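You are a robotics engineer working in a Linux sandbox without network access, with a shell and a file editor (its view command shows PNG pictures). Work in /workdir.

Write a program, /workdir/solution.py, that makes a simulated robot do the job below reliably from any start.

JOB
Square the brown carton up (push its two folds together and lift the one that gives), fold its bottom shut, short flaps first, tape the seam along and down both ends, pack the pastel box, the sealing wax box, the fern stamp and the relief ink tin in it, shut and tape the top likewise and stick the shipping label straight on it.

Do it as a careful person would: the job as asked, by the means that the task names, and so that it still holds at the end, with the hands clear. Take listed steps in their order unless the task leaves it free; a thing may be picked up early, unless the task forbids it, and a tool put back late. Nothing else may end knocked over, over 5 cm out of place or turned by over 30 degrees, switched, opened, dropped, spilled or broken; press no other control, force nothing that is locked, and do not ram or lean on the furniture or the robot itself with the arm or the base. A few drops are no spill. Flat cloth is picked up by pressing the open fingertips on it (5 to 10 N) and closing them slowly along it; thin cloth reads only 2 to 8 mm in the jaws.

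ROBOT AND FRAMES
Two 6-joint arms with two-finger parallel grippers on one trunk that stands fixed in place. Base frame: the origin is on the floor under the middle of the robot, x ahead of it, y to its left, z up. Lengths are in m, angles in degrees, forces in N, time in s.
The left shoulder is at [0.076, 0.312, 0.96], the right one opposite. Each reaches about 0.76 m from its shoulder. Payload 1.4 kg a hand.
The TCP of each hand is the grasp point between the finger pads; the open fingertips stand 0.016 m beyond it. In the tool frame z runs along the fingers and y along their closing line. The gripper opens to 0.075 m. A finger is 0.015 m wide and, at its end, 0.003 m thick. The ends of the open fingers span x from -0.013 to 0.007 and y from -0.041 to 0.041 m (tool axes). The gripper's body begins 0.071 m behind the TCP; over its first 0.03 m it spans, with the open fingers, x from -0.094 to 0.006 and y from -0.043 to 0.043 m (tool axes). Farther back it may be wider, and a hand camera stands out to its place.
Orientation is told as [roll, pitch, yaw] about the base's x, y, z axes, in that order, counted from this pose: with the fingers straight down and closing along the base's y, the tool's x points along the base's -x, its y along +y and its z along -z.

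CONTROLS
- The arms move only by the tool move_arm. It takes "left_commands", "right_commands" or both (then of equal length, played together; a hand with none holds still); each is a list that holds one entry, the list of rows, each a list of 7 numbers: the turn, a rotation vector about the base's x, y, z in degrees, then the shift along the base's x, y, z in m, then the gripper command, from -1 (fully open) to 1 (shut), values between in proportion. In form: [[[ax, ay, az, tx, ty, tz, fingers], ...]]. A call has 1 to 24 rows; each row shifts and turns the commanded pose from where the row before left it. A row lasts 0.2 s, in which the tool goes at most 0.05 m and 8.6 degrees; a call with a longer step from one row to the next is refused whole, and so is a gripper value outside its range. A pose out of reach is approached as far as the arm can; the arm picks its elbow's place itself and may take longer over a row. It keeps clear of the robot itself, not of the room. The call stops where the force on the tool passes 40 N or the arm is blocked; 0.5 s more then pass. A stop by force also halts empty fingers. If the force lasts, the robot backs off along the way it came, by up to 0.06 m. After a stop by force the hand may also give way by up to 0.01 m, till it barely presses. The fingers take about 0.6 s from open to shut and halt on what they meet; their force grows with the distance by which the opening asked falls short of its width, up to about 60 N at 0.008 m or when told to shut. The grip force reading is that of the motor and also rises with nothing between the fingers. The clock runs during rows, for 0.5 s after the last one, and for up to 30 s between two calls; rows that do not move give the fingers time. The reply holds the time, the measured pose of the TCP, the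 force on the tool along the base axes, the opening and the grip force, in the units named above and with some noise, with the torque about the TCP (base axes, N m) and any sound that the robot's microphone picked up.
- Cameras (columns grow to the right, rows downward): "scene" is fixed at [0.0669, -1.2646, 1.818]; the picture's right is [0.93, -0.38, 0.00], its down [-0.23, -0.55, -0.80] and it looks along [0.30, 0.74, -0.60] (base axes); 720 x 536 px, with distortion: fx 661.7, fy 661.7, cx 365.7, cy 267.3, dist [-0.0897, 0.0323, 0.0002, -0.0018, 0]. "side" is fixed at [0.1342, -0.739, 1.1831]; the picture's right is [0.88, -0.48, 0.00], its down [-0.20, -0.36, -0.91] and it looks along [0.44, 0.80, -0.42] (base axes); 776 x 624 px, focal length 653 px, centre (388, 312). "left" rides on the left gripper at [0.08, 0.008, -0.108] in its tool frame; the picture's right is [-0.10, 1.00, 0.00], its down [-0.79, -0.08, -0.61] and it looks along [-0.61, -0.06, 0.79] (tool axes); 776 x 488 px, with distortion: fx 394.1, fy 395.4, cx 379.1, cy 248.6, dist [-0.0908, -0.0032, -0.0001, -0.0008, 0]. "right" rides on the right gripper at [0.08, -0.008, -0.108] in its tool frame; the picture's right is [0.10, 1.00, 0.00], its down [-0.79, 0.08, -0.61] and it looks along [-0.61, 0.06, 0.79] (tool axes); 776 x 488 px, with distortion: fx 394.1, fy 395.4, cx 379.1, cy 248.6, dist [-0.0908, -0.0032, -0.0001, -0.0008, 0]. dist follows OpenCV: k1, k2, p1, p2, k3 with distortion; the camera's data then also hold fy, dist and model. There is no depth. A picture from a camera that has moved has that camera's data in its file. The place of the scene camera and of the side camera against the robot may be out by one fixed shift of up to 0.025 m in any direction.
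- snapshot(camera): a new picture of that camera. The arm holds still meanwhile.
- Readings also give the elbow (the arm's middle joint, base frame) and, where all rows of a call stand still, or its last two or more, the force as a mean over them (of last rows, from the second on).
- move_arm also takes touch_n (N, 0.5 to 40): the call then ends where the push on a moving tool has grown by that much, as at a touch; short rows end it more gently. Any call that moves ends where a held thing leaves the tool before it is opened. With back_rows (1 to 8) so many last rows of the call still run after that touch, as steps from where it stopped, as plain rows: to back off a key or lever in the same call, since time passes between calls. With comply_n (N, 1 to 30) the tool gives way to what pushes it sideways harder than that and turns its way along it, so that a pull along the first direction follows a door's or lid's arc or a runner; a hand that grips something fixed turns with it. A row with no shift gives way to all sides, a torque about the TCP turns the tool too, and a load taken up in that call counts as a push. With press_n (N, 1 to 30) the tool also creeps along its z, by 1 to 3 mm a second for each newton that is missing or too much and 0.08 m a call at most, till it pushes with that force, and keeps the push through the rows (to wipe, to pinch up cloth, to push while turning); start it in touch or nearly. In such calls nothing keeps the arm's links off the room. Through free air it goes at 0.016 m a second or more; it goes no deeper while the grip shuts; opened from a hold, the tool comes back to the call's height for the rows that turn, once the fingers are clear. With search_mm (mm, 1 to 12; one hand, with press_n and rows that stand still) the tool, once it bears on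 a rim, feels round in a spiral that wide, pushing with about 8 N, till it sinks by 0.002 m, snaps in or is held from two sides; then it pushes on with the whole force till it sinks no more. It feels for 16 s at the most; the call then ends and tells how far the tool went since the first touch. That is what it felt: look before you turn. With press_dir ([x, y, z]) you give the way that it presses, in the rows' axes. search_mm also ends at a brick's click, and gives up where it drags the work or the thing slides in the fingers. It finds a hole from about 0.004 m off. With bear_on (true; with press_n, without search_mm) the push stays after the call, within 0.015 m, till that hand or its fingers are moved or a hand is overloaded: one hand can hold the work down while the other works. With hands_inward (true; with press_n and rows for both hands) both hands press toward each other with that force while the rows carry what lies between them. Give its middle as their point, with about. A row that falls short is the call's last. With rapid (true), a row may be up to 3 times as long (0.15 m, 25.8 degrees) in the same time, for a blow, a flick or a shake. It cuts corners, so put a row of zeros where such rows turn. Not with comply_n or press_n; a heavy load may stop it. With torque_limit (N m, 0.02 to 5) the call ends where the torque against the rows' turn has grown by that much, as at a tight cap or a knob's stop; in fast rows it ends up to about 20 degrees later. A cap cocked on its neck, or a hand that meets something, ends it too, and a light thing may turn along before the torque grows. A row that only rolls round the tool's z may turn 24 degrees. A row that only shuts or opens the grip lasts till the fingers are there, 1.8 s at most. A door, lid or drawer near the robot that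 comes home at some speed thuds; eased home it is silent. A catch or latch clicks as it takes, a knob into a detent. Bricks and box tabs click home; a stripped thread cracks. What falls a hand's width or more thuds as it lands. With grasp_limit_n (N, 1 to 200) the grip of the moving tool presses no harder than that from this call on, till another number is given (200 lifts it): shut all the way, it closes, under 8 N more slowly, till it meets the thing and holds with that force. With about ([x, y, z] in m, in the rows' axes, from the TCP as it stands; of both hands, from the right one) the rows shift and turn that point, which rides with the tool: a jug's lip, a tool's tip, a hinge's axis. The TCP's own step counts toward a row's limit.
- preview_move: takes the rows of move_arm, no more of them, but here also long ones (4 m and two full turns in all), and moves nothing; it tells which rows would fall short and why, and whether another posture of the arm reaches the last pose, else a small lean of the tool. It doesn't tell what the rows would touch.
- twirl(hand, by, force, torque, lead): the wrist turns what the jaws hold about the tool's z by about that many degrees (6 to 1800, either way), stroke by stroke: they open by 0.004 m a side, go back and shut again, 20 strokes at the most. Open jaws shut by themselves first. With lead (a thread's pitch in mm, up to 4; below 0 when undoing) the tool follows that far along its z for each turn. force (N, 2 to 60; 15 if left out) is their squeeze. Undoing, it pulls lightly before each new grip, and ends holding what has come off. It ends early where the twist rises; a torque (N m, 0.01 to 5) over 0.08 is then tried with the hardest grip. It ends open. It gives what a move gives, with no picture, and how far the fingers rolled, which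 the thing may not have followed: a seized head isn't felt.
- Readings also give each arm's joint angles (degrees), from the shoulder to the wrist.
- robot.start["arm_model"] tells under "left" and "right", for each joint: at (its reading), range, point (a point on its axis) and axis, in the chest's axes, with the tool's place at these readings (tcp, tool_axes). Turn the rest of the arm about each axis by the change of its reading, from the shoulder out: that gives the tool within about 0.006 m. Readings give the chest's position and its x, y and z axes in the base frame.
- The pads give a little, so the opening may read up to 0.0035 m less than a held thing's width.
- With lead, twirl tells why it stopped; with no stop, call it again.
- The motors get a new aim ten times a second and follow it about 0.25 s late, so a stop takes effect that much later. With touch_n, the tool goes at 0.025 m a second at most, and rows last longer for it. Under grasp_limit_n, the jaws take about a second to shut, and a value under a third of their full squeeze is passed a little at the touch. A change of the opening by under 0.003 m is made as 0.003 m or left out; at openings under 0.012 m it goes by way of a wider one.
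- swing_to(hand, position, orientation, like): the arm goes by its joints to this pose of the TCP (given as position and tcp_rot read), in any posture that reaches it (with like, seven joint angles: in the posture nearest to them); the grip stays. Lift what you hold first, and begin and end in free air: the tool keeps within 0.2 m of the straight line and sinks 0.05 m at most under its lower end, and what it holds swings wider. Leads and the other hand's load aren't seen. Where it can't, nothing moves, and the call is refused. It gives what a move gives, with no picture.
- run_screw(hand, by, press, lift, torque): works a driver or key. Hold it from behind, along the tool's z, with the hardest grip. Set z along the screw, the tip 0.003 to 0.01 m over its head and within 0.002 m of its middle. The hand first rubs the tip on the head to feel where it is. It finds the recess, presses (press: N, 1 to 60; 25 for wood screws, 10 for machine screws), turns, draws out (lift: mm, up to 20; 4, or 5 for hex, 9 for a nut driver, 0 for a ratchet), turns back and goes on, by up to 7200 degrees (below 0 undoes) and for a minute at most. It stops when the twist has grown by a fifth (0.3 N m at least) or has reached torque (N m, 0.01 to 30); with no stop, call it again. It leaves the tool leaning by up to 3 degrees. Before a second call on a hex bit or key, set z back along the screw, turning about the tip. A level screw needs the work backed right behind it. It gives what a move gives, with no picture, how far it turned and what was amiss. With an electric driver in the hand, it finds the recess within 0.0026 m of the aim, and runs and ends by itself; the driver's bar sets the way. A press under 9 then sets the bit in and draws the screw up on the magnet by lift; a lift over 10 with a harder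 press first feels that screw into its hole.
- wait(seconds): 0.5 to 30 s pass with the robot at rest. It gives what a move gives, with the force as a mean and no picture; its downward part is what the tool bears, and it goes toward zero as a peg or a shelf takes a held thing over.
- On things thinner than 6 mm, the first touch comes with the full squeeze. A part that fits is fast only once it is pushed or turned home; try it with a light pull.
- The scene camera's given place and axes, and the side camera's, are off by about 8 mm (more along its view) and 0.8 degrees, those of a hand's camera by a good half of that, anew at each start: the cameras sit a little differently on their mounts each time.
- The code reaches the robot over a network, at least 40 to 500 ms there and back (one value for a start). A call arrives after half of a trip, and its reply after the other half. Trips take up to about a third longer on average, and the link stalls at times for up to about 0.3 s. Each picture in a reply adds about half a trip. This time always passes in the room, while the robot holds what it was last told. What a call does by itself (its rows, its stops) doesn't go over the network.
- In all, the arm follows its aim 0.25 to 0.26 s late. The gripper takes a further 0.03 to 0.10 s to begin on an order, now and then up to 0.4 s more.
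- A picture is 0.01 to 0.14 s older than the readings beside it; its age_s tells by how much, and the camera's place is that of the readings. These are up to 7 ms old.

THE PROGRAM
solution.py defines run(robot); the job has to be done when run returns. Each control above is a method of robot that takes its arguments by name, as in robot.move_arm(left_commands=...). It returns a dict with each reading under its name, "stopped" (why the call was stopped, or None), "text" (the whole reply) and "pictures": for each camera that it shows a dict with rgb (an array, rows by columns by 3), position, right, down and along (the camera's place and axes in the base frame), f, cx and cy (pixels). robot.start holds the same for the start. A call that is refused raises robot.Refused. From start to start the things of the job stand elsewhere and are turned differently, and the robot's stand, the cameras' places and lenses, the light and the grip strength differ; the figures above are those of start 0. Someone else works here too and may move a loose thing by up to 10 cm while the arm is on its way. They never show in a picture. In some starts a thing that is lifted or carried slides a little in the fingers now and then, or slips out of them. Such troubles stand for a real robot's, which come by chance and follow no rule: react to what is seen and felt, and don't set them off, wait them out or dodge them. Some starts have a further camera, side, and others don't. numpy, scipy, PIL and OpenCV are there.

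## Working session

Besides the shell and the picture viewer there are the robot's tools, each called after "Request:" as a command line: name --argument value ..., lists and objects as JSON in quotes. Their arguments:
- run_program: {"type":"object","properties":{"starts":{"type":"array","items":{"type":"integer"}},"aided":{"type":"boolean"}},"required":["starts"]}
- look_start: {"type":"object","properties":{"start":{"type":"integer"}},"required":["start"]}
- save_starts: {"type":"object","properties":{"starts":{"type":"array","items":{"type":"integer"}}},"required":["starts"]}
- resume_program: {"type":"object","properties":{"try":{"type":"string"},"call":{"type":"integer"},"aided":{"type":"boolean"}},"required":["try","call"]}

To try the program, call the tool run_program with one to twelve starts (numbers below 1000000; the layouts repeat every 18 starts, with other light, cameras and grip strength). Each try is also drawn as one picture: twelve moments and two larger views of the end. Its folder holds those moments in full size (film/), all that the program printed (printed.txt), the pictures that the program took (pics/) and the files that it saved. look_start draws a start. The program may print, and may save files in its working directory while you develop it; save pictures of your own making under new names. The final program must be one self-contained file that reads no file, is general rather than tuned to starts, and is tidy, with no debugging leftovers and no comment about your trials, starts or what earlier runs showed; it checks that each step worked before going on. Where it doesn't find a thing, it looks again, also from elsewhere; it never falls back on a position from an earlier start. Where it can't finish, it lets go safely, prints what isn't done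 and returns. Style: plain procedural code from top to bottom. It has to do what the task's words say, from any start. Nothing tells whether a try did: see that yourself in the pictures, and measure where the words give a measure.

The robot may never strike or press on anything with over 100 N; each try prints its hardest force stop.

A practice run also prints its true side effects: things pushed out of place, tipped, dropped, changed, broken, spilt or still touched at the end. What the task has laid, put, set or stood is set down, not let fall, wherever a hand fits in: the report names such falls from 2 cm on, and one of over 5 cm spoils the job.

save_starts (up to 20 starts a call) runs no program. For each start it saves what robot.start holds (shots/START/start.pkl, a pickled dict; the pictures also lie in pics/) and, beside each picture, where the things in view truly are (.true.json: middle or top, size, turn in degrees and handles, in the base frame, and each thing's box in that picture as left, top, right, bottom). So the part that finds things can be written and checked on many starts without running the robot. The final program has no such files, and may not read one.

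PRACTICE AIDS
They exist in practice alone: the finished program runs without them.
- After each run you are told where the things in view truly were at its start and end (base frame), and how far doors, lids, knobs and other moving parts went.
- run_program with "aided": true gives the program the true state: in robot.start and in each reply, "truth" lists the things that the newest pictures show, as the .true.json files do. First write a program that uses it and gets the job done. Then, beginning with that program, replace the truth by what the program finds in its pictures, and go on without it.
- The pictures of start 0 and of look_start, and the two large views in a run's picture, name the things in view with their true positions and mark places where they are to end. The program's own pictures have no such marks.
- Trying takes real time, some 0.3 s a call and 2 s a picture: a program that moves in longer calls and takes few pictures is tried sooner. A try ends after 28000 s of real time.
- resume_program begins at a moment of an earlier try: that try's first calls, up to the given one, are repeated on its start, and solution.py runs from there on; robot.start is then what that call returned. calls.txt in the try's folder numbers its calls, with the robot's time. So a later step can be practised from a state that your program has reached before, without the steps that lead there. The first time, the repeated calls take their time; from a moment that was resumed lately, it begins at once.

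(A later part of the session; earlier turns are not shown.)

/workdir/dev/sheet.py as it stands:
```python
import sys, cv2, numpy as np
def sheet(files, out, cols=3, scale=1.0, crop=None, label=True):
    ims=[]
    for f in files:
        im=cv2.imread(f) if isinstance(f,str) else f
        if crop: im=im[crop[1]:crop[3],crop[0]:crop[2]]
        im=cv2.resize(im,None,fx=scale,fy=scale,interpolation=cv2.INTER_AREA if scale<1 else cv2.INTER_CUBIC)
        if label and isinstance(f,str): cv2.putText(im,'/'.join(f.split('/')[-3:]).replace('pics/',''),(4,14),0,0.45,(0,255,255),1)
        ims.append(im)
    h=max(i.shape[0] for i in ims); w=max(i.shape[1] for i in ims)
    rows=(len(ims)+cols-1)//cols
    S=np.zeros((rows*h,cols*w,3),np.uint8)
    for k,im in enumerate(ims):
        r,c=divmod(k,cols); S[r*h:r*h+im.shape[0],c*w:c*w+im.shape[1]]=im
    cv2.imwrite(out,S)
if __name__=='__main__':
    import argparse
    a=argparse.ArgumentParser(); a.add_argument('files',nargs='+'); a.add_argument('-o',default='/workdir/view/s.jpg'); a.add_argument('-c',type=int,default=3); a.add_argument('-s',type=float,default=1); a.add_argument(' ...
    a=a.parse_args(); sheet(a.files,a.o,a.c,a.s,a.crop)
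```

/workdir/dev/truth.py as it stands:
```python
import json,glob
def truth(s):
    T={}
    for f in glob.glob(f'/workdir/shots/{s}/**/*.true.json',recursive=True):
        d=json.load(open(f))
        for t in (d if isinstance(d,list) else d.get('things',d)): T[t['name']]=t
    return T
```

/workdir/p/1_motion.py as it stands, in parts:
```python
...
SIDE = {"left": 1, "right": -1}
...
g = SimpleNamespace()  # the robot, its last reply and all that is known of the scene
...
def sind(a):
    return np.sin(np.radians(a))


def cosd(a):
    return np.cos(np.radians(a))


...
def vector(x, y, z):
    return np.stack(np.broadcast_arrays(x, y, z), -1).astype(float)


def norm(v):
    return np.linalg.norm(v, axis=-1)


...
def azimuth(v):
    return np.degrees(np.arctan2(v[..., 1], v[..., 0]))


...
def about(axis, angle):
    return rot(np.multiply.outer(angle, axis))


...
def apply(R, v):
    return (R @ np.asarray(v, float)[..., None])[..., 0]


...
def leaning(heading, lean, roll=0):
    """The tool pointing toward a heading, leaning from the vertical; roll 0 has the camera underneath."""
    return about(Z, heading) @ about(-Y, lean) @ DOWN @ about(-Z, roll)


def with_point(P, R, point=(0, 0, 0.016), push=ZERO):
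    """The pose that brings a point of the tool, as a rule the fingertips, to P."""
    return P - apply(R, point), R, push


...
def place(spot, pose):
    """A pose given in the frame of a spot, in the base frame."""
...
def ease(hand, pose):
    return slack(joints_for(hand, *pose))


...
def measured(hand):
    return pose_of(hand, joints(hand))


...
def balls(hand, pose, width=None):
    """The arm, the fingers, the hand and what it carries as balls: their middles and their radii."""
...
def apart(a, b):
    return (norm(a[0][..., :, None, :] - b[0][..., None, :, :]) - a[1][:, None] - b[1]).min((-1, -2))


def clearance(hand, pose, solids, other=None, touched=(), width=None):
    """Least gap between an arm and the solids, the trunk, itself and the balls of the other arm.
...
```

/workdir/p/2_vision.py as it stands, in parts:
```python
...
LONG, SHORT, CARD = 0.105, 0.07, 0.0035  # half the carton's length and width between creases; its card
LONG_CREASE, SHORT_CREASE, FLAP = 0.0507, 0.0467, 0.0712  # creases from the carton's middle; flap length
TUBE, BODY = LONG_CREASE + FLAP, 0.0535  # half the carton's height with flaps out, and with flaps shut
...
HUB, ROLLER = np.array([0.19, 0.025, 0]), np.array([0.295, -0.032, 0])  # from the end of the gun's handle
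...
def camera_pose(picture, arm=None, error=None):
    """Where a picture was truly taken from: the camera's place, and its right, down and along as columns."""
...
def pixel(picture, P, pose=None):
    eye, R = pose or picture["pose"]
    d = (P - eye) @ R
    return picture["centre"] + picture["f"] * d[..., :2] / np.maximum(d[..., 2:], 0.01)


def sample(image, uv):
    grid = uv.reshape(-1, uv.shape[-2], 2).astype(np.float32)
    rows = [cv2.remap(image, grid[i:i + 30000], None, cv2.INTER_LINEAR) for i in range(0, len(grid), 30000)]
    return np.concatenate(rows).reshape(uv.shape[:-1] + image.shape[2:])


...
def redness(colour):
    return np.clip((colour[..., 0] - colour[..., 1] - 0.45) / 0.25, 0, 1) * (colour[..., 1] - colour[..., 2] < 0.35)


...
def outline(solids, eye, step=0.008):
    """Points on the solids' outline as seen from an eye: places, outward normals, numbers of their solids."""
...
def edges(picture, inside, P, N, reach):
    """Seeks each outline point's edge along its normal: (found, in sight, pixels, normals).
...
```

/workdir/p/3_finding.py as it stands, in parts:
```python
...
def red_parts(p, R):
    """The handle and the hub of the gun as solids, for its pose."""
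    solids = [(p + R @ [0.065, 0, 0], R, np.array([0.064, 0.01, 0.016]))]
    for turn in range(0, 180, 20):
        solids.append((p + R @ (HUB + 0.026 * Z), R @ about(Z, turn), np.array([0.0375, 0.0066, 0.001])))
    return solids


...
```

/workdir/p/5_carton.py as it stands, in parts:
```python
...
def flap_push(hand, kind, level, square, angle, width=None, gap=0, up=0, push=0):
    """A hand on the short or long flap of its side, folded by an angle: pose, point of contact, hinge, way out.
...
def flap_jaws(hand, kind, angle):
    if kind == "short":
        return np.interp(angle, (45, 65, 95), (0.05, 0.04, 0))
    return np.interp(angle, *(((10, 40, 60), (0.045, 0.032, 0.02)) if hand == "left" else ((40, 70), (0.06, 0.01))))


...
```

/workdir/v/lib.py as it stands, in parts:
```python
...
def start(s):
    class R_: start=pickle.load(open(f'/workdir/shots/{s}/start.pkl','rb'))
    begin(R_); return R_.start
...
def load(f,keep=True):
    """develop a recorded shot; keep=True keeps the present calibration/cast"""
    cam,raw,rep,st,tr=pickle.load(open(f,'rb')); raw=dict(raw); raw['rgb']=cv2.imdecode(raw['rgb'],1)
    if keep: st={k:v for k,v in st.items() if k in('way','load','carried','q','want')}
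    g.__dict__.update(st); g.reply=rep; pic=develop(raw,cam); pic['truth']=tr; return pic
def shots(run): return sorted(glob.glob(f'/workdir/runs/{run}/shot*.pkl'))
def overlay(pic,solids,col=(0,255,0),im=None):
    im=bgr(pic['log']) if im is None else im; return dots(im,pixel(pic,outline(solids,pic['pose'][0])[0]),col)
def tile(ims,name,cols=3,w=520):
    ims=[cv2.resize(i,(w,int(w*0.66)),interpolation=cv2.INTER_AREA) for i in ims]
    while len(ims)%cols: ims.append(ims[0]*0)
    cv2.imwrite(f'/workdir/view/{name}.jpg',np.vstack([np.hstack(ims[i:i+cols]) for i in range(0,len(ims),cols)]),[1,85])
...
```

```bash
cd /workdir && cat > v/t10.py <<'E'
exec(open('/workdir/v/lib.py').read()); start(0)
for a in g.arm.values(): a['give']=np.zeros(3)
out=[o for o in pickle.load(open('/workdir/runs/070_start18/pv.pkl','rb')) if 'row 1' not in o[2] and ('other arm' in o[2] or 'short' not in o[2])]
hit=np.array(['other arm' in o[2] for o in out]); P={h:tuple(np.array([o[0][h][k] for o in out]) for k in (0,1)) for h in SIDE}
from scipy.optimize import minimize
def hist(gap):
    for lo in np.arange(-0.02,0.04,0.005):
        m=(gap>=lo)&(gap<lo+0.005); print(f'{lo*1000:.0f}:{hit[m].sum()}/{m.sum()}',end=' ')
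    print()
for W in ((0,0.04),(0.075,0.075)):
    A,B=balls('left',P['left'],W[0]),balls('right',P['right'],W[1]); d=norm(A[0][:,:,None]-B[0][:,None])-A[1][:,None]-B[1]
    cls=np.r_[[0]*11,[1,1,2,3]*2,4,5,5,6,6,7,8,9,10,10]; names='arm tips fin2 fin3 b19 b20 b22 b24 b25 stalk cam'.split()
    def G(x): return (d-x[cls][:,None]-x[cls]).min((1,2))
    f=lambda x: np.logaddexp(0,np.where(hit,1,-1)*G(x/1000)/0.003).sum()+0.002*(x**2).sum()
    r=minimize(f,np.zeros(11),method='Powell'); print(W,{k:int(v) for k,v in zip(names,r.x.round(0))},round(r.fun)); hist(G(r.x*0)); hist(G(r.x/1000))
E
python3 v/t10.py
```

```text
(0, 0.04) {'arm': 24, 'tips': -4, 'fin2': 3, 'fin3': -10, 'b19': -12, 'b20': -7, 'b22': -2, 'b24': -6, 'b25': -6, 'stalk': -6, 'cam': -19} 177
-20:9/15 -15:12/34 -10:3/21 -5:4/24 0:3/30 5:2/26 10:3/28 15:1/37 20:4/38 25:2/32 30:1/24 35:0/34 
-20:2/3 -15:3/4 -10:4/9 -5:8/19 0:7/19 5:2/21 10:2/26 15:5/38 20:3/26 25:2/41 30:0/27 35:0/25 
(0.075, 0.075) {'arm': 20, 'tips': -3, 'fin2': -22, 'fin3': -29, 'b19': -11, 'b20': -9, 'b22': -3, 'b24': 13, 'b25': -6, 'stalk': -2, 'cam': -22} 164
-20:11/21 -15:10/34 -10:3/29 -5:5/37 0:5/29 5:1/25 10:2/37 15:0/42 20:5/35 25:0/43 30:0/29 35:0/33 
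-20:4/4 -15:6/9 -10:6/9 -5:7/17 0:4/20 5:3/23 10:2/27 15:5/38 20:1/29 25:3/32 30:0/42 35:0/26 
```

```bash
cd /workdir && python3 - <<'E'
s=open('v/t10.py').read()
s=s.replace("A,B=balls('left',P['left'],W[0]),balls('right',P['right'],W[1]); d=norm(A[0][:,:,None]-B[0][:,None])-A[1][:,None]-B[1]",
"d=9\n    for k in np.linspace(0,1,9):\n        A,B=[balls(h,(P[h][0]+k*np.array([-0.02,0.1*SIDE[h],0]),P[h][1]),w) for h,w in zip(SIDE,W)]; d=np.minimum(d,norm(A[0][:,:,None]-B[0][:,None])-A[1][:,None]-B[1])")
s=s.replace("; hist(G(r.x/1000))","; hist(G(r.x/1000)); gap=G(r.x/1000); print([(round(gap[i]*1000),*map(int,np.unravel_index(d[i].argmin(),(29,29)))) for i in np.flatnonzero(hit&(gap>0.005))])")
open('v/t10.py','w').write(s)
E
python3 v/t10.py
```

```text
(0, 0.04) {'arm': 0, 'tips': -5, 'fin2': 3, 'fin3': -7, 'b19': -9, 'b20': -6, 'b22': -2, 'b24': 10, 'b25': 9, 'stalk': -4, 'cam': -23} 173
-20:9/15 -15:11/30 -10:3/20 -5:4/24 0:3/30 5:2/26 10:3/28 15:1/37 20:4/38 25:2/32 30:1/24 35:0/34 
-20:1/1 -15:9/13 -10:7/10 -5:5/16 0:5/22 5:3/22 10:3/18 15:5/35 20:3/28 25:2/36 30:0/30 35:0/24 
[(15, 25, 19), (6, 21, 22), (25, 19, 25), (19, 23, 25), (28, 22, 12), (15, 28, 19), (16, 23, 18), (7, 23, 25), (16, 25, 22), (20, 23, 27), (29, 22, 13), (48, 22, 12), (5, 25, 19), (23, 25, 19), (10, 22, 11), (22, 17, 23), (15, 23, 22)]
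(0.075, 0.075) {'arm': 24, 'tips': -4, 'fin2': -23, 'fin3': -28, 'b19': -15, 'b20': -9, 'b22': -2, 'b24': -5, 'b25': -6, 'stalk': -3, 'cam': -20} 174
-20:11/22 -15:9/32 -10:3/28 -5:5/36 0:5/29 5:1/25 10:2/38 15:0/41 20:5/35 25:0/43 30:0/29 35:0/33 
-20:2/3 -15:2/4 -10:6/9 -5:9/18 0:4/24 5:5/27 10:2/29 15:3/28 20:3/34 25:2/35 30:0/31 35:1/35 
[(12, 25, 19), (12, 19, 25), (10, 16, 23), (27, 19, 11), (19, 23, 18), (21, 18, 25), (8, 18, 23), (20, 25, 22), (21, 23, 27), (5, 27, 23), (26, 22, 13), (40, 14, 11), (17, 25, 19), (8, 23, 17), (21, 25, 19), (9, 15, 22)]
```

```bash
cd /workdir && cat > v/t10.py <<'E'
exec(open('/workdir/v/lib.py').read()); start(0)
def rp(level,angle,hd,lam,t0,t1,yaw,up=0):
    R=about(Z,yaw)@about(Y,-np.interp(angle,(0,90),(t0,t1)))@leaning(hd,lam); out=-X; hinge=vector(-(SHORT+CARD/2),-0.008,level+LONG_CREASE)
    n=out*cosd(angle)+Z*sind(angle); w=flap_jaws('left','long',angle); pt=vector(0.003,np.sign(R[:,1]@out)*w/2,0.016)
    return with_point(hinge+0.059*(Z*cosd(angle)-out*sind(angle))+0.002*n+up*Z,R,pt),w
spots=np.array([(0.48,-0.1,45),(0.445,-0.1,50),(0.48,-0.08,45)]); res=[]
for hd,lam,t0,t1,yaw in itertools.product((90,-90),(-15,0,15,30),(15,30,45),(15,30,45),(-15,0,15)):
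    e=[];gp=[];tr=[]
    for level in (TUBE,BODY):
        for angle,up in ((0,0.04),(0,0),(45,0),(84,0),(84,0.07)):
            r,w=rp(level,angle,hd,lam,t0,t1,yaw,up); r=place(spots,r); l=place(spots,flap_push('left','long',level,90,angle,up=up)[0])
            e.append(ease('right',r).min()); gp.append(apart(balls('left',l,w),balls('right',r,w)).min()); tr.append(clearance('right',r,[],width=w).min())
    res.append((min(min(e),12)+min(min(gp),0.03)*500,hd,lam,t0,t1,yaw,round(min(e)),round(min(gp)*1000),round(min(tr)*1000)))
for r in sorted(res)[::-1][:14]: print(r[1:])
print([r[1:] for r in sorted(res)[::-1] if r[4]<45 and r[5]==0][:8])
E
python3 v/t10.py
```

```text
(-90, -15, 45, 30, -15, 29, 13, 135)
(-90, -15, 30, 30, -15, 28, 12, 167)
(-90, -15, 30, 45, -15, 32, 11, 140)
(-90, -15, 45, 45, -15, 42, 11, 135)
(-90, -15, 15, 30, -15, 11, 12, 160)
(-90, 0, 15, 45, -15, 17, 10, 128)
(-90, -15, 15, 45, -15, 11, 12, 142)
(-90, 0, 30, 45, -15, 35, 10, 127)
(-90, 0, 45, 45, -15, 37, 10, 119)
(-90, -15, 30, 30, 0, 17, 9, 129)
(-90, -15, 45, 30, 0, 18, 9, 134)
(-90, 15, 15, 45, -15, 19, 9, 123)
(-90, 15, 30, 45, -15, 32, 9, 121)
(-90, 15, 45, 45, -15, 32, 9, 107)
[(-90, -15, 30, 30, 0, 17, 9, 129), (-90, -15, 45, 30, 0, 18, 9, 134), (-90, 0, 15, 30, 0, 13, 8, 148), (-90, 0, 30, 30, 0, 27, 8, 143), (-90, 0, 45, 30, 0, 28, 8, 118), (-90, 15, 15, 30, 0, 22, 7, 128), (-90, 15, 30, 30, 0, 33, 7, 118), (-90, 15, 45, 30, 0, 34, 7, 98)]
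```

```bash
cd /workdir && grep -h "   fit" runs/070_start[014]/log.txt | awk '{printf "%s ",$NF}'; echo; dev/lg 070_start1 "tape_seam" 200 | head -14; cat > v/t8.py <<'E'
exec(open('/workdir/v/lib.py').read()); log=print; D=SimpleNamespace()
start(0); ims=[]
for run in ('070_start1','070_start4'):
  for f in shots(run)[-2:]:
    pic=load(f,False); print(pic['camera'], pic['truth']['red tape gun'])
    (p,R),(held,turned)=measured('right'),g.grip; fr=R@turned.T; print('model handle',p-fr@held+fr@[0.065,0,0],fr[:,0],fr[:,2])
    im=overlay(pic,red_parts(p-fr@held,fr),(0,255,0)); im[pic['bare']<0.5]//=2; ims.append(im)
tile(ims,'b',2,776)
E
python3 v/t8.py
```

```text
0.93 0.85 0.85 0.96 0.83 0.91 0.89 0.97 0.88 0.82 0.55 0.54 0.52 0.36 0.27 0.4 0.28 0.96 0.64 0.65 0.88 0.9 0.98 0.84 0.8 0.9 0.56 0.51 0.79 0.84 0.9 0.86 0.65 0.65 "scene")) 0.95 0.88 0.97 0.75 0.89 0.72 0.74 0.91 0.77 0.81 0.54 0.75 0.81 0.7 0.71 0.73 0.53 0.54 0.59 "scene")) 
== 11 tape_seam  t=508.2 real=1029
t519.1 R 455,-579,818 e-1,0,-2/0 F0,0,0 m12 w59.6 
   gun fit [50] [34] [ 0.402 -0.028 -0.43 ]
t521.2 R 454,-577,744 e-3,1,-1/0 F0,0,0 m11 w59.6 
t522.0 R 454,-577,742 e-3,1,-3/1 F0,0,0 m11 w59.6 
t522.8 R 457,-579,744 e0,-1,-1/0 F0,0,1 m11 w59.6 
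t525.0 R 457,-579,744 e1,-1,-1/0 F0,0,1 m11 w21.8 
t526.8 R 455,-577,864 e-2,1,-1/0 F0,0,0 m11 w21.8 
   grip fit [18 11] [5 4] [-4.048  0.091 -0.032  0.037 -0.581 -0.205]
FAIL Traceback (most recent call last):
  File "solution.py", line 2121, in wrapped
    try: return _f(*a, **k)
                ~~^^^^^^^^^
  File "solution.py", line 1840, in tape_seam
right {'name': 'red tape gun', 'centre': [0.503, -0.532, 0.87], 'size': [0.307, 0.125, 0.058], 'yaw': 29.0, 'tilt': 0, 'foot_top_z': [0.84, 0.899], 'handles': [[0.43, -0.592, 0.87]]}
model handle [ 0.425 -0.594  0.868] [ 0.871  0.491 -0.004] [0.003 0.002 1.   ]
scene {'name': 'red tape gun', 'centre': [0.503, -0.532, 0.87], 'size': [0.307, 0.125, 0.058], 'yaw': 29.0, 'tilt': 0, 'foot_top_z': [0.841, 0.899], 'handles': [[0.43, -0.592, 0.87]]}
model handle [ 0.425 -0.594  0.868] [ 0.871  0.491 -0.004] [0.003 0.002 1.   ]
right {'name': 'red tape gun', 'centre': [0.44, -0.582, 0.871], 'size': [0.307, 0.125, 0.058], 'yaw': 19.0, 'tilt': 0, 'foot_top_z': [0.842, 0.901], 'handles': [[0.358, -0.63, 0.871]]}
model handle [ 0.356 -0.633  0.869] [ 0.94   0.342 -0.002] [ 0.004 -0.005  1.   ]
scene {'name': 'red tape gun', 'centre': [0.44, -0.582, 0.871], 'size': [0.307, 0.125, 0.058], 'yaw': 19.0, 'tilt': 0, 'foot_top_z': [0.842, 0.901], 'handles': [[0.358, -0.63, 0.871]]}
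model handle [ 0.356 -0.633  0.869] [ 0.94   0.342 -0.002] [ 0.004 -0.005  1.   ]
```

View /workdir/view/b.jpg

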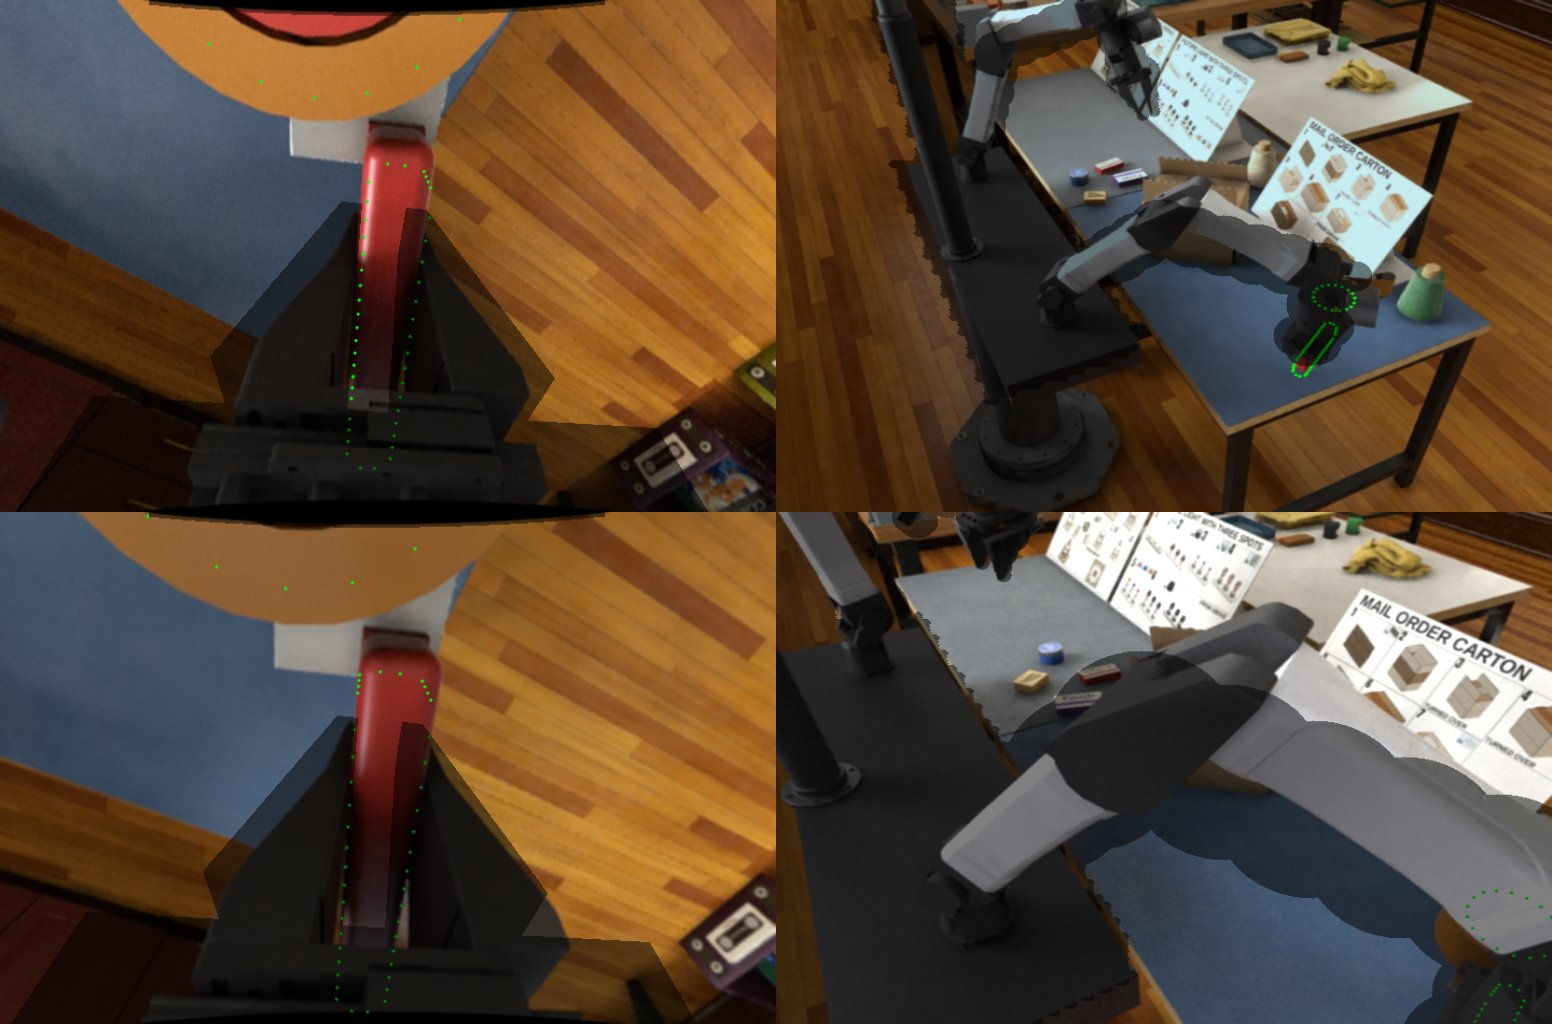

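```bash
cd /workdir && cat > v/t8.py <<'E'
exec(open('/workdir/v/lib.py').read()); log=print; D=SimpleNamespace()
start(0); items=[]
for run in ('070_start0','070_start1','070_start4'):
    S=shots(run); load(S[-1],False); arms,err=g.arm,g.scene_error
    for f in S:
        if pickle.load(open(f,'rb'))[0]!='right': continue
        pic=load(f,False); g.arm=arms; pic['pose']=camera_pose(pic); pic['open']=pic['bare']; t=pic['truth'].get('red tape gun')
        if not t or 'handles' not in t: continue
        H=np.array(t['handles'][0]); d=np.array(t['centre'])-H; R=about(Z,(azimuth(d)-10.5+t['yaw'])/2); p=H-0.06*R[:,0]
        uv=pixel(pic,np.array([p+R@HUB,H]))
        vis=sample(pic['open'],uv[None])[0]; dist=norm(p+R@HUB-pic['pose'][0])
        if vis.max()>0.5 and dist<0.5 and (sample(redness(pic['log']),uv[None]).max()>0.5 or dist<0.15): items.append((pic,p,R,dist,run[-1]))
print(len(items),[f'{i[4]}:{i[3]:.2f}' for i in items])
x0=np.array([0.0,0.13,0.0105,0.0165,0.19,0.025,0.026,0.0375])
def parts(p,R,v):
    s=[(p+R@[(v[0]+v[1])/2,0,0],R,np.array([(v[1]-v[0])/2,v[2],v[3]]))]
    return s+[(p+R@v[4:7],R@about(Z,t),np.array([v[7]*0.985,v[7]*0.174,0.001])) for t in range(0,180,20)]
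v=x0.copy(); nu=np.zeros((len(items),3))
for reach in (30,14,8,5):
    M=[]
    for (pic,p,R,dist,_),n in zip(items,nu):
        sol=parts(p+n*0.003,R,v); P,N,k=outline(sol,pic['pose'][0],0.004); f,_,uv,nn=edges(pic,redness(pic['log']),P,N,min(reach*0.25/dist,45) if dist<0.2 else min(reach,12))
        mid,fr,half=map(np.array,zip(*sol)); loc=apply(np.swapaxes(fr[k],1,2),P-mid[k])/half[k]; M.append((k[f],loc[f],uv[f],nn[f]))
    def cost(z):
        v=x0+z[:8]*0.003; nu=z[8:].reshape(-1,3); r=[]
        for (pic,p,R,dist,_),n,(k,loc,uv,nn) in zip(items,nu,M):
            mid,fr,half=map(np.array,zip(*parts(p+n*0.003,R,v))); r.append(((pixel(pic,mid[k]+apply(fr[k],loc*half[k]))-uv)*nn).sum(1)*min(1,dist/0.25))
        r=np.concatenate(r)*4/reach; return np.r_[0.4*np.sign(r)*np.sqrt(np.log1p(r**2)),z[:8]*0.3,z[8:]]
    z=least_squares(cost,np.r_[(v-x0)/0.003,nu.ravel()],max_nfev=15).x; v=x0+z[:8]*0.003; nu=z[8:].reshape(-1,3); print((v*1000).round(1))
print([ints for ints in (np.array([n*3@R for n,(_,_,R,_,_) in zip(nu,items)]).round(0).astype(int).tolist())])
pick=np.argsort([i[3] for i in items])[[0,1,2,3,4,7]]
tile([overlay(items[i][0],parts(items[i][1]+nu[i]*0.003,items[i][2],v)) for i in pick],'b',3,520)
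E
python3 v/t8.py
```

```text
20 ['0:0.26', '0:0.27', '0:0.47', '1:0.48', '1:0.45', '1:0.27', '1:0.27', '1:0.20', '1:0.13', '4:0.32', '4:0.50', '4:0.50', '4:0.25', '4:0.25', '4:0.49', '4:0.49', '4:0.48', '4:0.48', '4:0.19', '4:0.11']
[  1.4 129.1  10.6  14.1 189.6  26.3  23.2  36. ]
[  1.8 129.4  10.7  14.1 189.4  26.6  23.3  36. ]
[  1.9 129.5  10.7  14.  189.4  26.7  23.4  36. ]
[  2.1 129.7  10.8  13.8 189.4  26.8  23.5  36. ]
[[-1, 2, -4], [0, 3, -4], [0, 2, -3], [2, 1, 2], [1, 1, 0], [3, -3, 1], [1, -2, -1], [0, 0, -1], [-1, -1, 1], [0, -2, 4], [0, -1, 1], [-2, -2, 1], [0, -3, 0], [0, -3, -1], [-1, -1, 1], [-1, -1, 1], [-1, -2, 2], [-1, -2, 1], [0, -3, 0], [0, -3, -1]]
```

View /workdir/view/b.jpg

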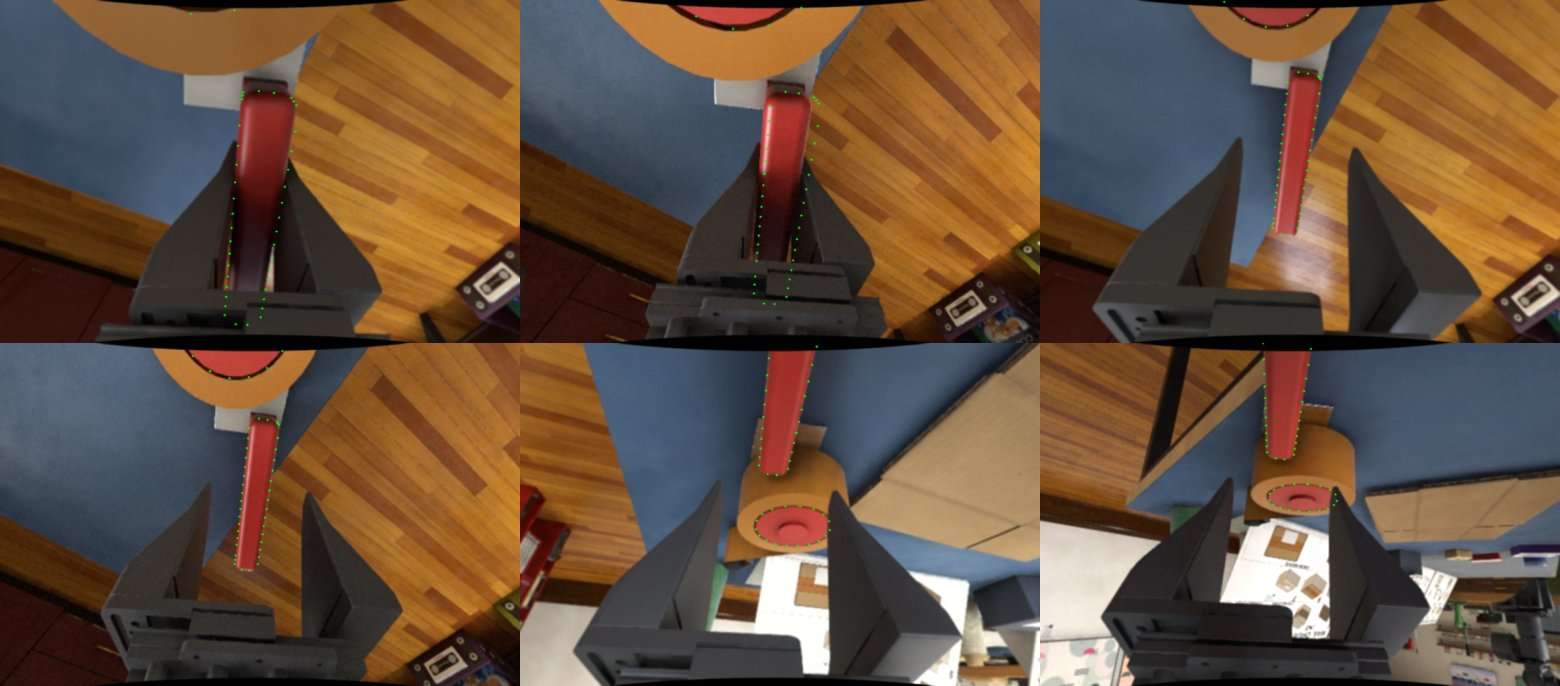

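```bash
cd /workdir && for s in 0 4; do dev/lg 070_start$s "fold_short_flaps" 175 | awk '/turn_to/{exit} 1' | tail -19 | head -13 | cut -c1-175; done; dev/lg 070_start1 "square_up" 190 | awk '/lay_for/{exit} 1' | tail -17; dev/lg 070_start4 "lay_for" 190 | awk '/turn_to/{exit} 1' | grep -v fit | tail -22
```

```text
      est 65,70 5,5
t393.2 L 444,-15,916 e-2,7,-4/2 F0,-1,-4 m26 w40.0 R 448,-99,914 e3,-5,-1/2 F1,2,-8 m36 w39.4  | c446,-59,841 psi1 th87 lb79 rb82
      est 85,87 4,8
t395.1 L 444,-7,893 e-5,3,-4/2 F1,0,-3 m25 w13.9 R 445,-113,881 e-5,-7,-13/3 F-1,-1,-3 m35 w13.2  | c444,-59,841 psi1 th88 lb103 rb117
      est 107,120 3,3
t396.9 L 452,2,876 e-1,0,-1/0 F0,1,-3 m26 R 454,-123,869 e0,0,0/0 F0,-1,-3 m37  | c443,-63,841 psi1 th87 lb122 rb127
      est 124,132 3,3
t398.6 L 454,11,865 e1,-2,2/1 F0,2,-3 m29 R 455,-135,858 e1,1,0/0 F0,-2,-3 m38  | c444,-63,841 psi1 th87 lb138 rb142
      est 138,148 3,3
t400.0 L 454,16,861 e2,-6,5/2 F0,4,-1 m31 R 455,-137,856 e1,1,0/0 F1,-2,-3 m39  | c445,-63,841 psi1 th87 lb144 rb146
      est 144,152 3,3
t401.5 L 454,18,860 e2,-5,4/2 F-1,4,-1 m31 R 456,-138,856 e2,1,0/0 F1,-3,-3 m39  | c445,-63,841 psi1 th87 lb145 rb146
      est 146,152 4,4
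t389.9 L 422,-28,894 e-4,5,-5/2 F0,0,-4 m29 w15.5 R 435,-127,893 e1,-1,-4/1 F0,-1,-4 m36 w14.9  | c427,-77,841 psi5 th88 lb102 rb101
      est 106,106 3,4
t391.3 L 430,-17,874 e1,2,-3/0 F0,1,-3 m31 R 440,-140,874 e0,-2,-3/1 F0,-1,-3 m36  | c425,-78,841 psi5 th88 lb123 rb122
      est 127,127 3,3
t392.5 L 431,-6,863 e3,0,2/0 F0,1,-3 m35 R 447,-146,866 e6,6,5/1 F0,-2,-3 m38  | c428,-76,841 psi5 th87 lb139 rb132
      est 142,136 3,4
t393.5 L 432,0,860 e5,-1,3/1 F0,1,-3 m36 R 449,-150,862 e7,9,6/3 F0,-4,-1 m39  | c430,-75,842 psi5 th86 lb146 rb138
      est 149,142 3,4
t394.5 L 432,0,859 e5,-1,3/1 F0,2,-2 m36 R 449,-152,861 e8,7,5/3 F0,-4,-2 m39  | c430,-75,841 psi5 th86 bb-3 lb146 rb139
      est 149,144 3,5
t395.5 L 432,0,860 e5,-1,3/1 F-1,3,-2 m36 R 449,-152,861 e8,7,5/3 F0,-5,-2 m39  | c430,-75,841 psi5 th86 bb-3 lb145 rb139
      est 149,144 4,6
t412.7 L 429,-22,930 e0,3,-4/0 F-1,1,1 m24 R 440,-132,931 e0,1,-2/0 F0,0,0 m30  | c425,-75,841 psi4 th87 lb95 rb96
   fit [46 96 22] [ 7 77 22] 0.65
   LOCATED 447,-182,18 sq2 fl0,0,0,0 moved6 err 2,-3,0.7 th2
t250.4 R 405,-389,746 e2,0,0/0 F0,0,-1 m26 w43.7 
t253.2 R 396,-364,746 e1,2,2/1 F-1,3,0 m31 w44.0  | c446,-179,726 psi18 th2 
t254.1 L 304,-157,737 e-3,-1,3/0 F1,0,-11 m3 R 396,-363,751 e1,1,-2/1 F-2,4,1 m31 w44.0  | c445,-179,728 psi18 th4 
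t256.0 L 302,-157,736 e-3,0,3/1 F1,0,-11 m2 R 393,-354,789 e2,0,-4/1 F-2,4,0 m27 w44.0  | c444,-174,747 psi18 th19 
t260.0 L 302,-157,736 e-3,0,3/1 F1,0,-11 m2 R 365,-267,867 e1,-8,-4/2 F-1,3,0 m19 w44.0  | c430,-133,790 psi18 th71 rb6
t263.7 L 302,-157,736 e-3,0,3/1 F1,0,-11 m2 R 336,-164,851 e1,0,1/0 F-1,2,-1 m25 w44.0  | c412,-74,783 psi18 th123 rb6
t264.9 L 302,-155,744 e1,3,1/1 F-1,0,0 m2  | c413,-70,784 psi17 th121 rb4
t266.6 L 302,-134,807 e1,2,-3/1 F0,0,0 m10 
t268.4 R 326,-135,828 e1,-4,8/1 F-2,3,-8 m34 w43.7  | c406,-50,773 psi16 th135 rb3
t276.0 R 365,-269,906 e-1,1,-2/0 F1,-1,2 m12 w43.7  | c421,-100,794 psi16 th88 
   lack left 14
t278.6 L 307,-151,921 e0,7,-6/2 F-1,0,1 m10  | c425,-101,794 psi17 th88 
t281.2 L 342,-34,1060 e0,0,-1/0 F0,0,0 m9 
   fit [100  83  67] [78 75 67] 0.88
   LOCATED 425,-100,17 sq88 fl-1,-2,2,1 moved16 err 0,1,0.4 th88
t313.9 L 453,-82,873 e-4,-1,0/1 F-2,-4,0 m12 R 361,-220,874 e2,2,2/0 F3,4,0 m30  | c426,-152,796 psi-34 th82 
t314.9 L 453,-83,872 e-3,-1,3/1 F-2,-5,-1 m12 R 360,-220,870 e2,3,1/0 F2,3,1 m29  | c426,-152,793 psi-34 th83 
t316.3 L 456,-80,873 e-1,2,0/1 F0,-1,-1 m12 R 358,-222,873 e0,1,1/0 F-1,-1,3 m30  | c425,-152,793 psi-35 th83 
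t317.1 L 466,-69,883 e1,1,1/0 F0,0,0 m10 R 351,-233,886 e2,2,4/1 F-3,-2,4 m29 
t318.3 L 474,-56,921 e0,1,-1/0 F0,0,0 m3 R 340,-245,925 e-1,2,3/0 F-2,-1,3 m35 
t323.2 L 357,-69,1102 e1,0,-1/0 F-1,0,1 m12 
   LOCATED 425,-157,-35 sq83 fl2,13,-1,3 moved6 err -1,-5,-0.4 th83
   spot stand the carton [ 0.42 -0.08  5.  ] 5.0
== 6 stand_up  t=323.2 real=654
t333.0 R 290,-299,989 e0,1,-1/1 F0,0,0 m15 
t338.7 L 325,-14,865 e-2,1,0/0 F0,0,-1 m14 w49.7 
   LOCATED 423,-156,-35 sq83 fl16,1,1,-1 moved2 err -2,-4,0.2 th83
t341.8 L 330,-26,864 e2,1,-1/0 F0,-2,0 m12 w49.7 
t343.1 L 348,-77,864 e0,2,-1/0 F0,-2,-1 m15 w49.7 
t344.9 L 352,-82,879 e4,-3,14/5 F0,-1,-3 m15 w2.5  | c425,-154,795 psi-36 th81 bb-10
t349.8 L 489,-49,953 e-1,4,-7/1 F0,0,1 m30 w2.5  | c420,-72,846 psi5 th81 
t351.0 L 493,-51,949 e3,2,3/1 F0,-1,0 m31 w2.5  | c425,-73,844 psi5 th79 
t352.8 L 492,-51,948 e3,2,2/1 F0,-1,0 m31 w50.2  | c425,-75,841 psi5 th79 
t353.8 L 486,-18,994 e-1,0,-4/1 F0,1,1 m29 w50.2 
t357.8 L 359,12,1151 e1,1,0/0 F-2,0,2 m11 w50.2 
   LOCATED 423,-79,5 sq80 fl16,-1,3,0 moved3 err -2,-4,0.1 th79
   spot stand the carton [ 0.42 -0.08  5.  ] 5.0
```

```bash
cd /workdir; ls; wc -l p/*; cat dev/ed.py; cat dev/mk
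```

```text
__pycache__
dev
p
pics
runs
shots
solution.py
start0
v
view
x
   461 p/1_motion.py
   343 p/2_vision.py
   268 p/3_finding.py
   136 p/4_goods.py
   409 p/5_carton.py
   233 p/6_tape.py
   106 p/7_pack.py
    87 p/8_run.py
    99 p/9_dev.py
  2142 total

def sub(f,a,b,n=1):
    import glob; f=glob.glob(f"/workdir/p/{f}_*.py")[0]
    s=open(f).read(); assert s.count(a)>=1,("missing",f,a)
    assert n==0 or s.count(a)==n,(f,a,s.count(a)); open(f,'w').write(s.replace(a,b))
def put(f,name,text):
    """replace top-level function name"""
    import glob,re; f=glob.glob(f"/workdir/p/{f}_*.py")[0]; s=open(f).read()
    m=re.search(r"^def "+name+r"\(.*?(?=^\S|\Z)",s[:],re.S|re.M); assert m,name
    i=m.start(); m2=re.search(r"^\S",s[i+4:].split("\n",1)[1],re.M); j=len(s) if not m2 else i+4+len(s[i+4:].split("\n",1)[0])+1+m2.start()
    open(f,'w').write(s[:i]+(text.strip("\n")+"\n"+("\n\n" if j<len(s) else "") if text else "")+s[j:])
#!/bin/bash
# dev/mk [extra file]: dev build; dev/mk final: final build
cd /workdir
if [ "$1" = final ]; then cat p/[1-8]_*.py > solution.py; else cat p/[1-8]_*.py p/9_dev.py ${1:+x/$1.py} > solution.py; fi
python3 -m py_compile solution.py
```

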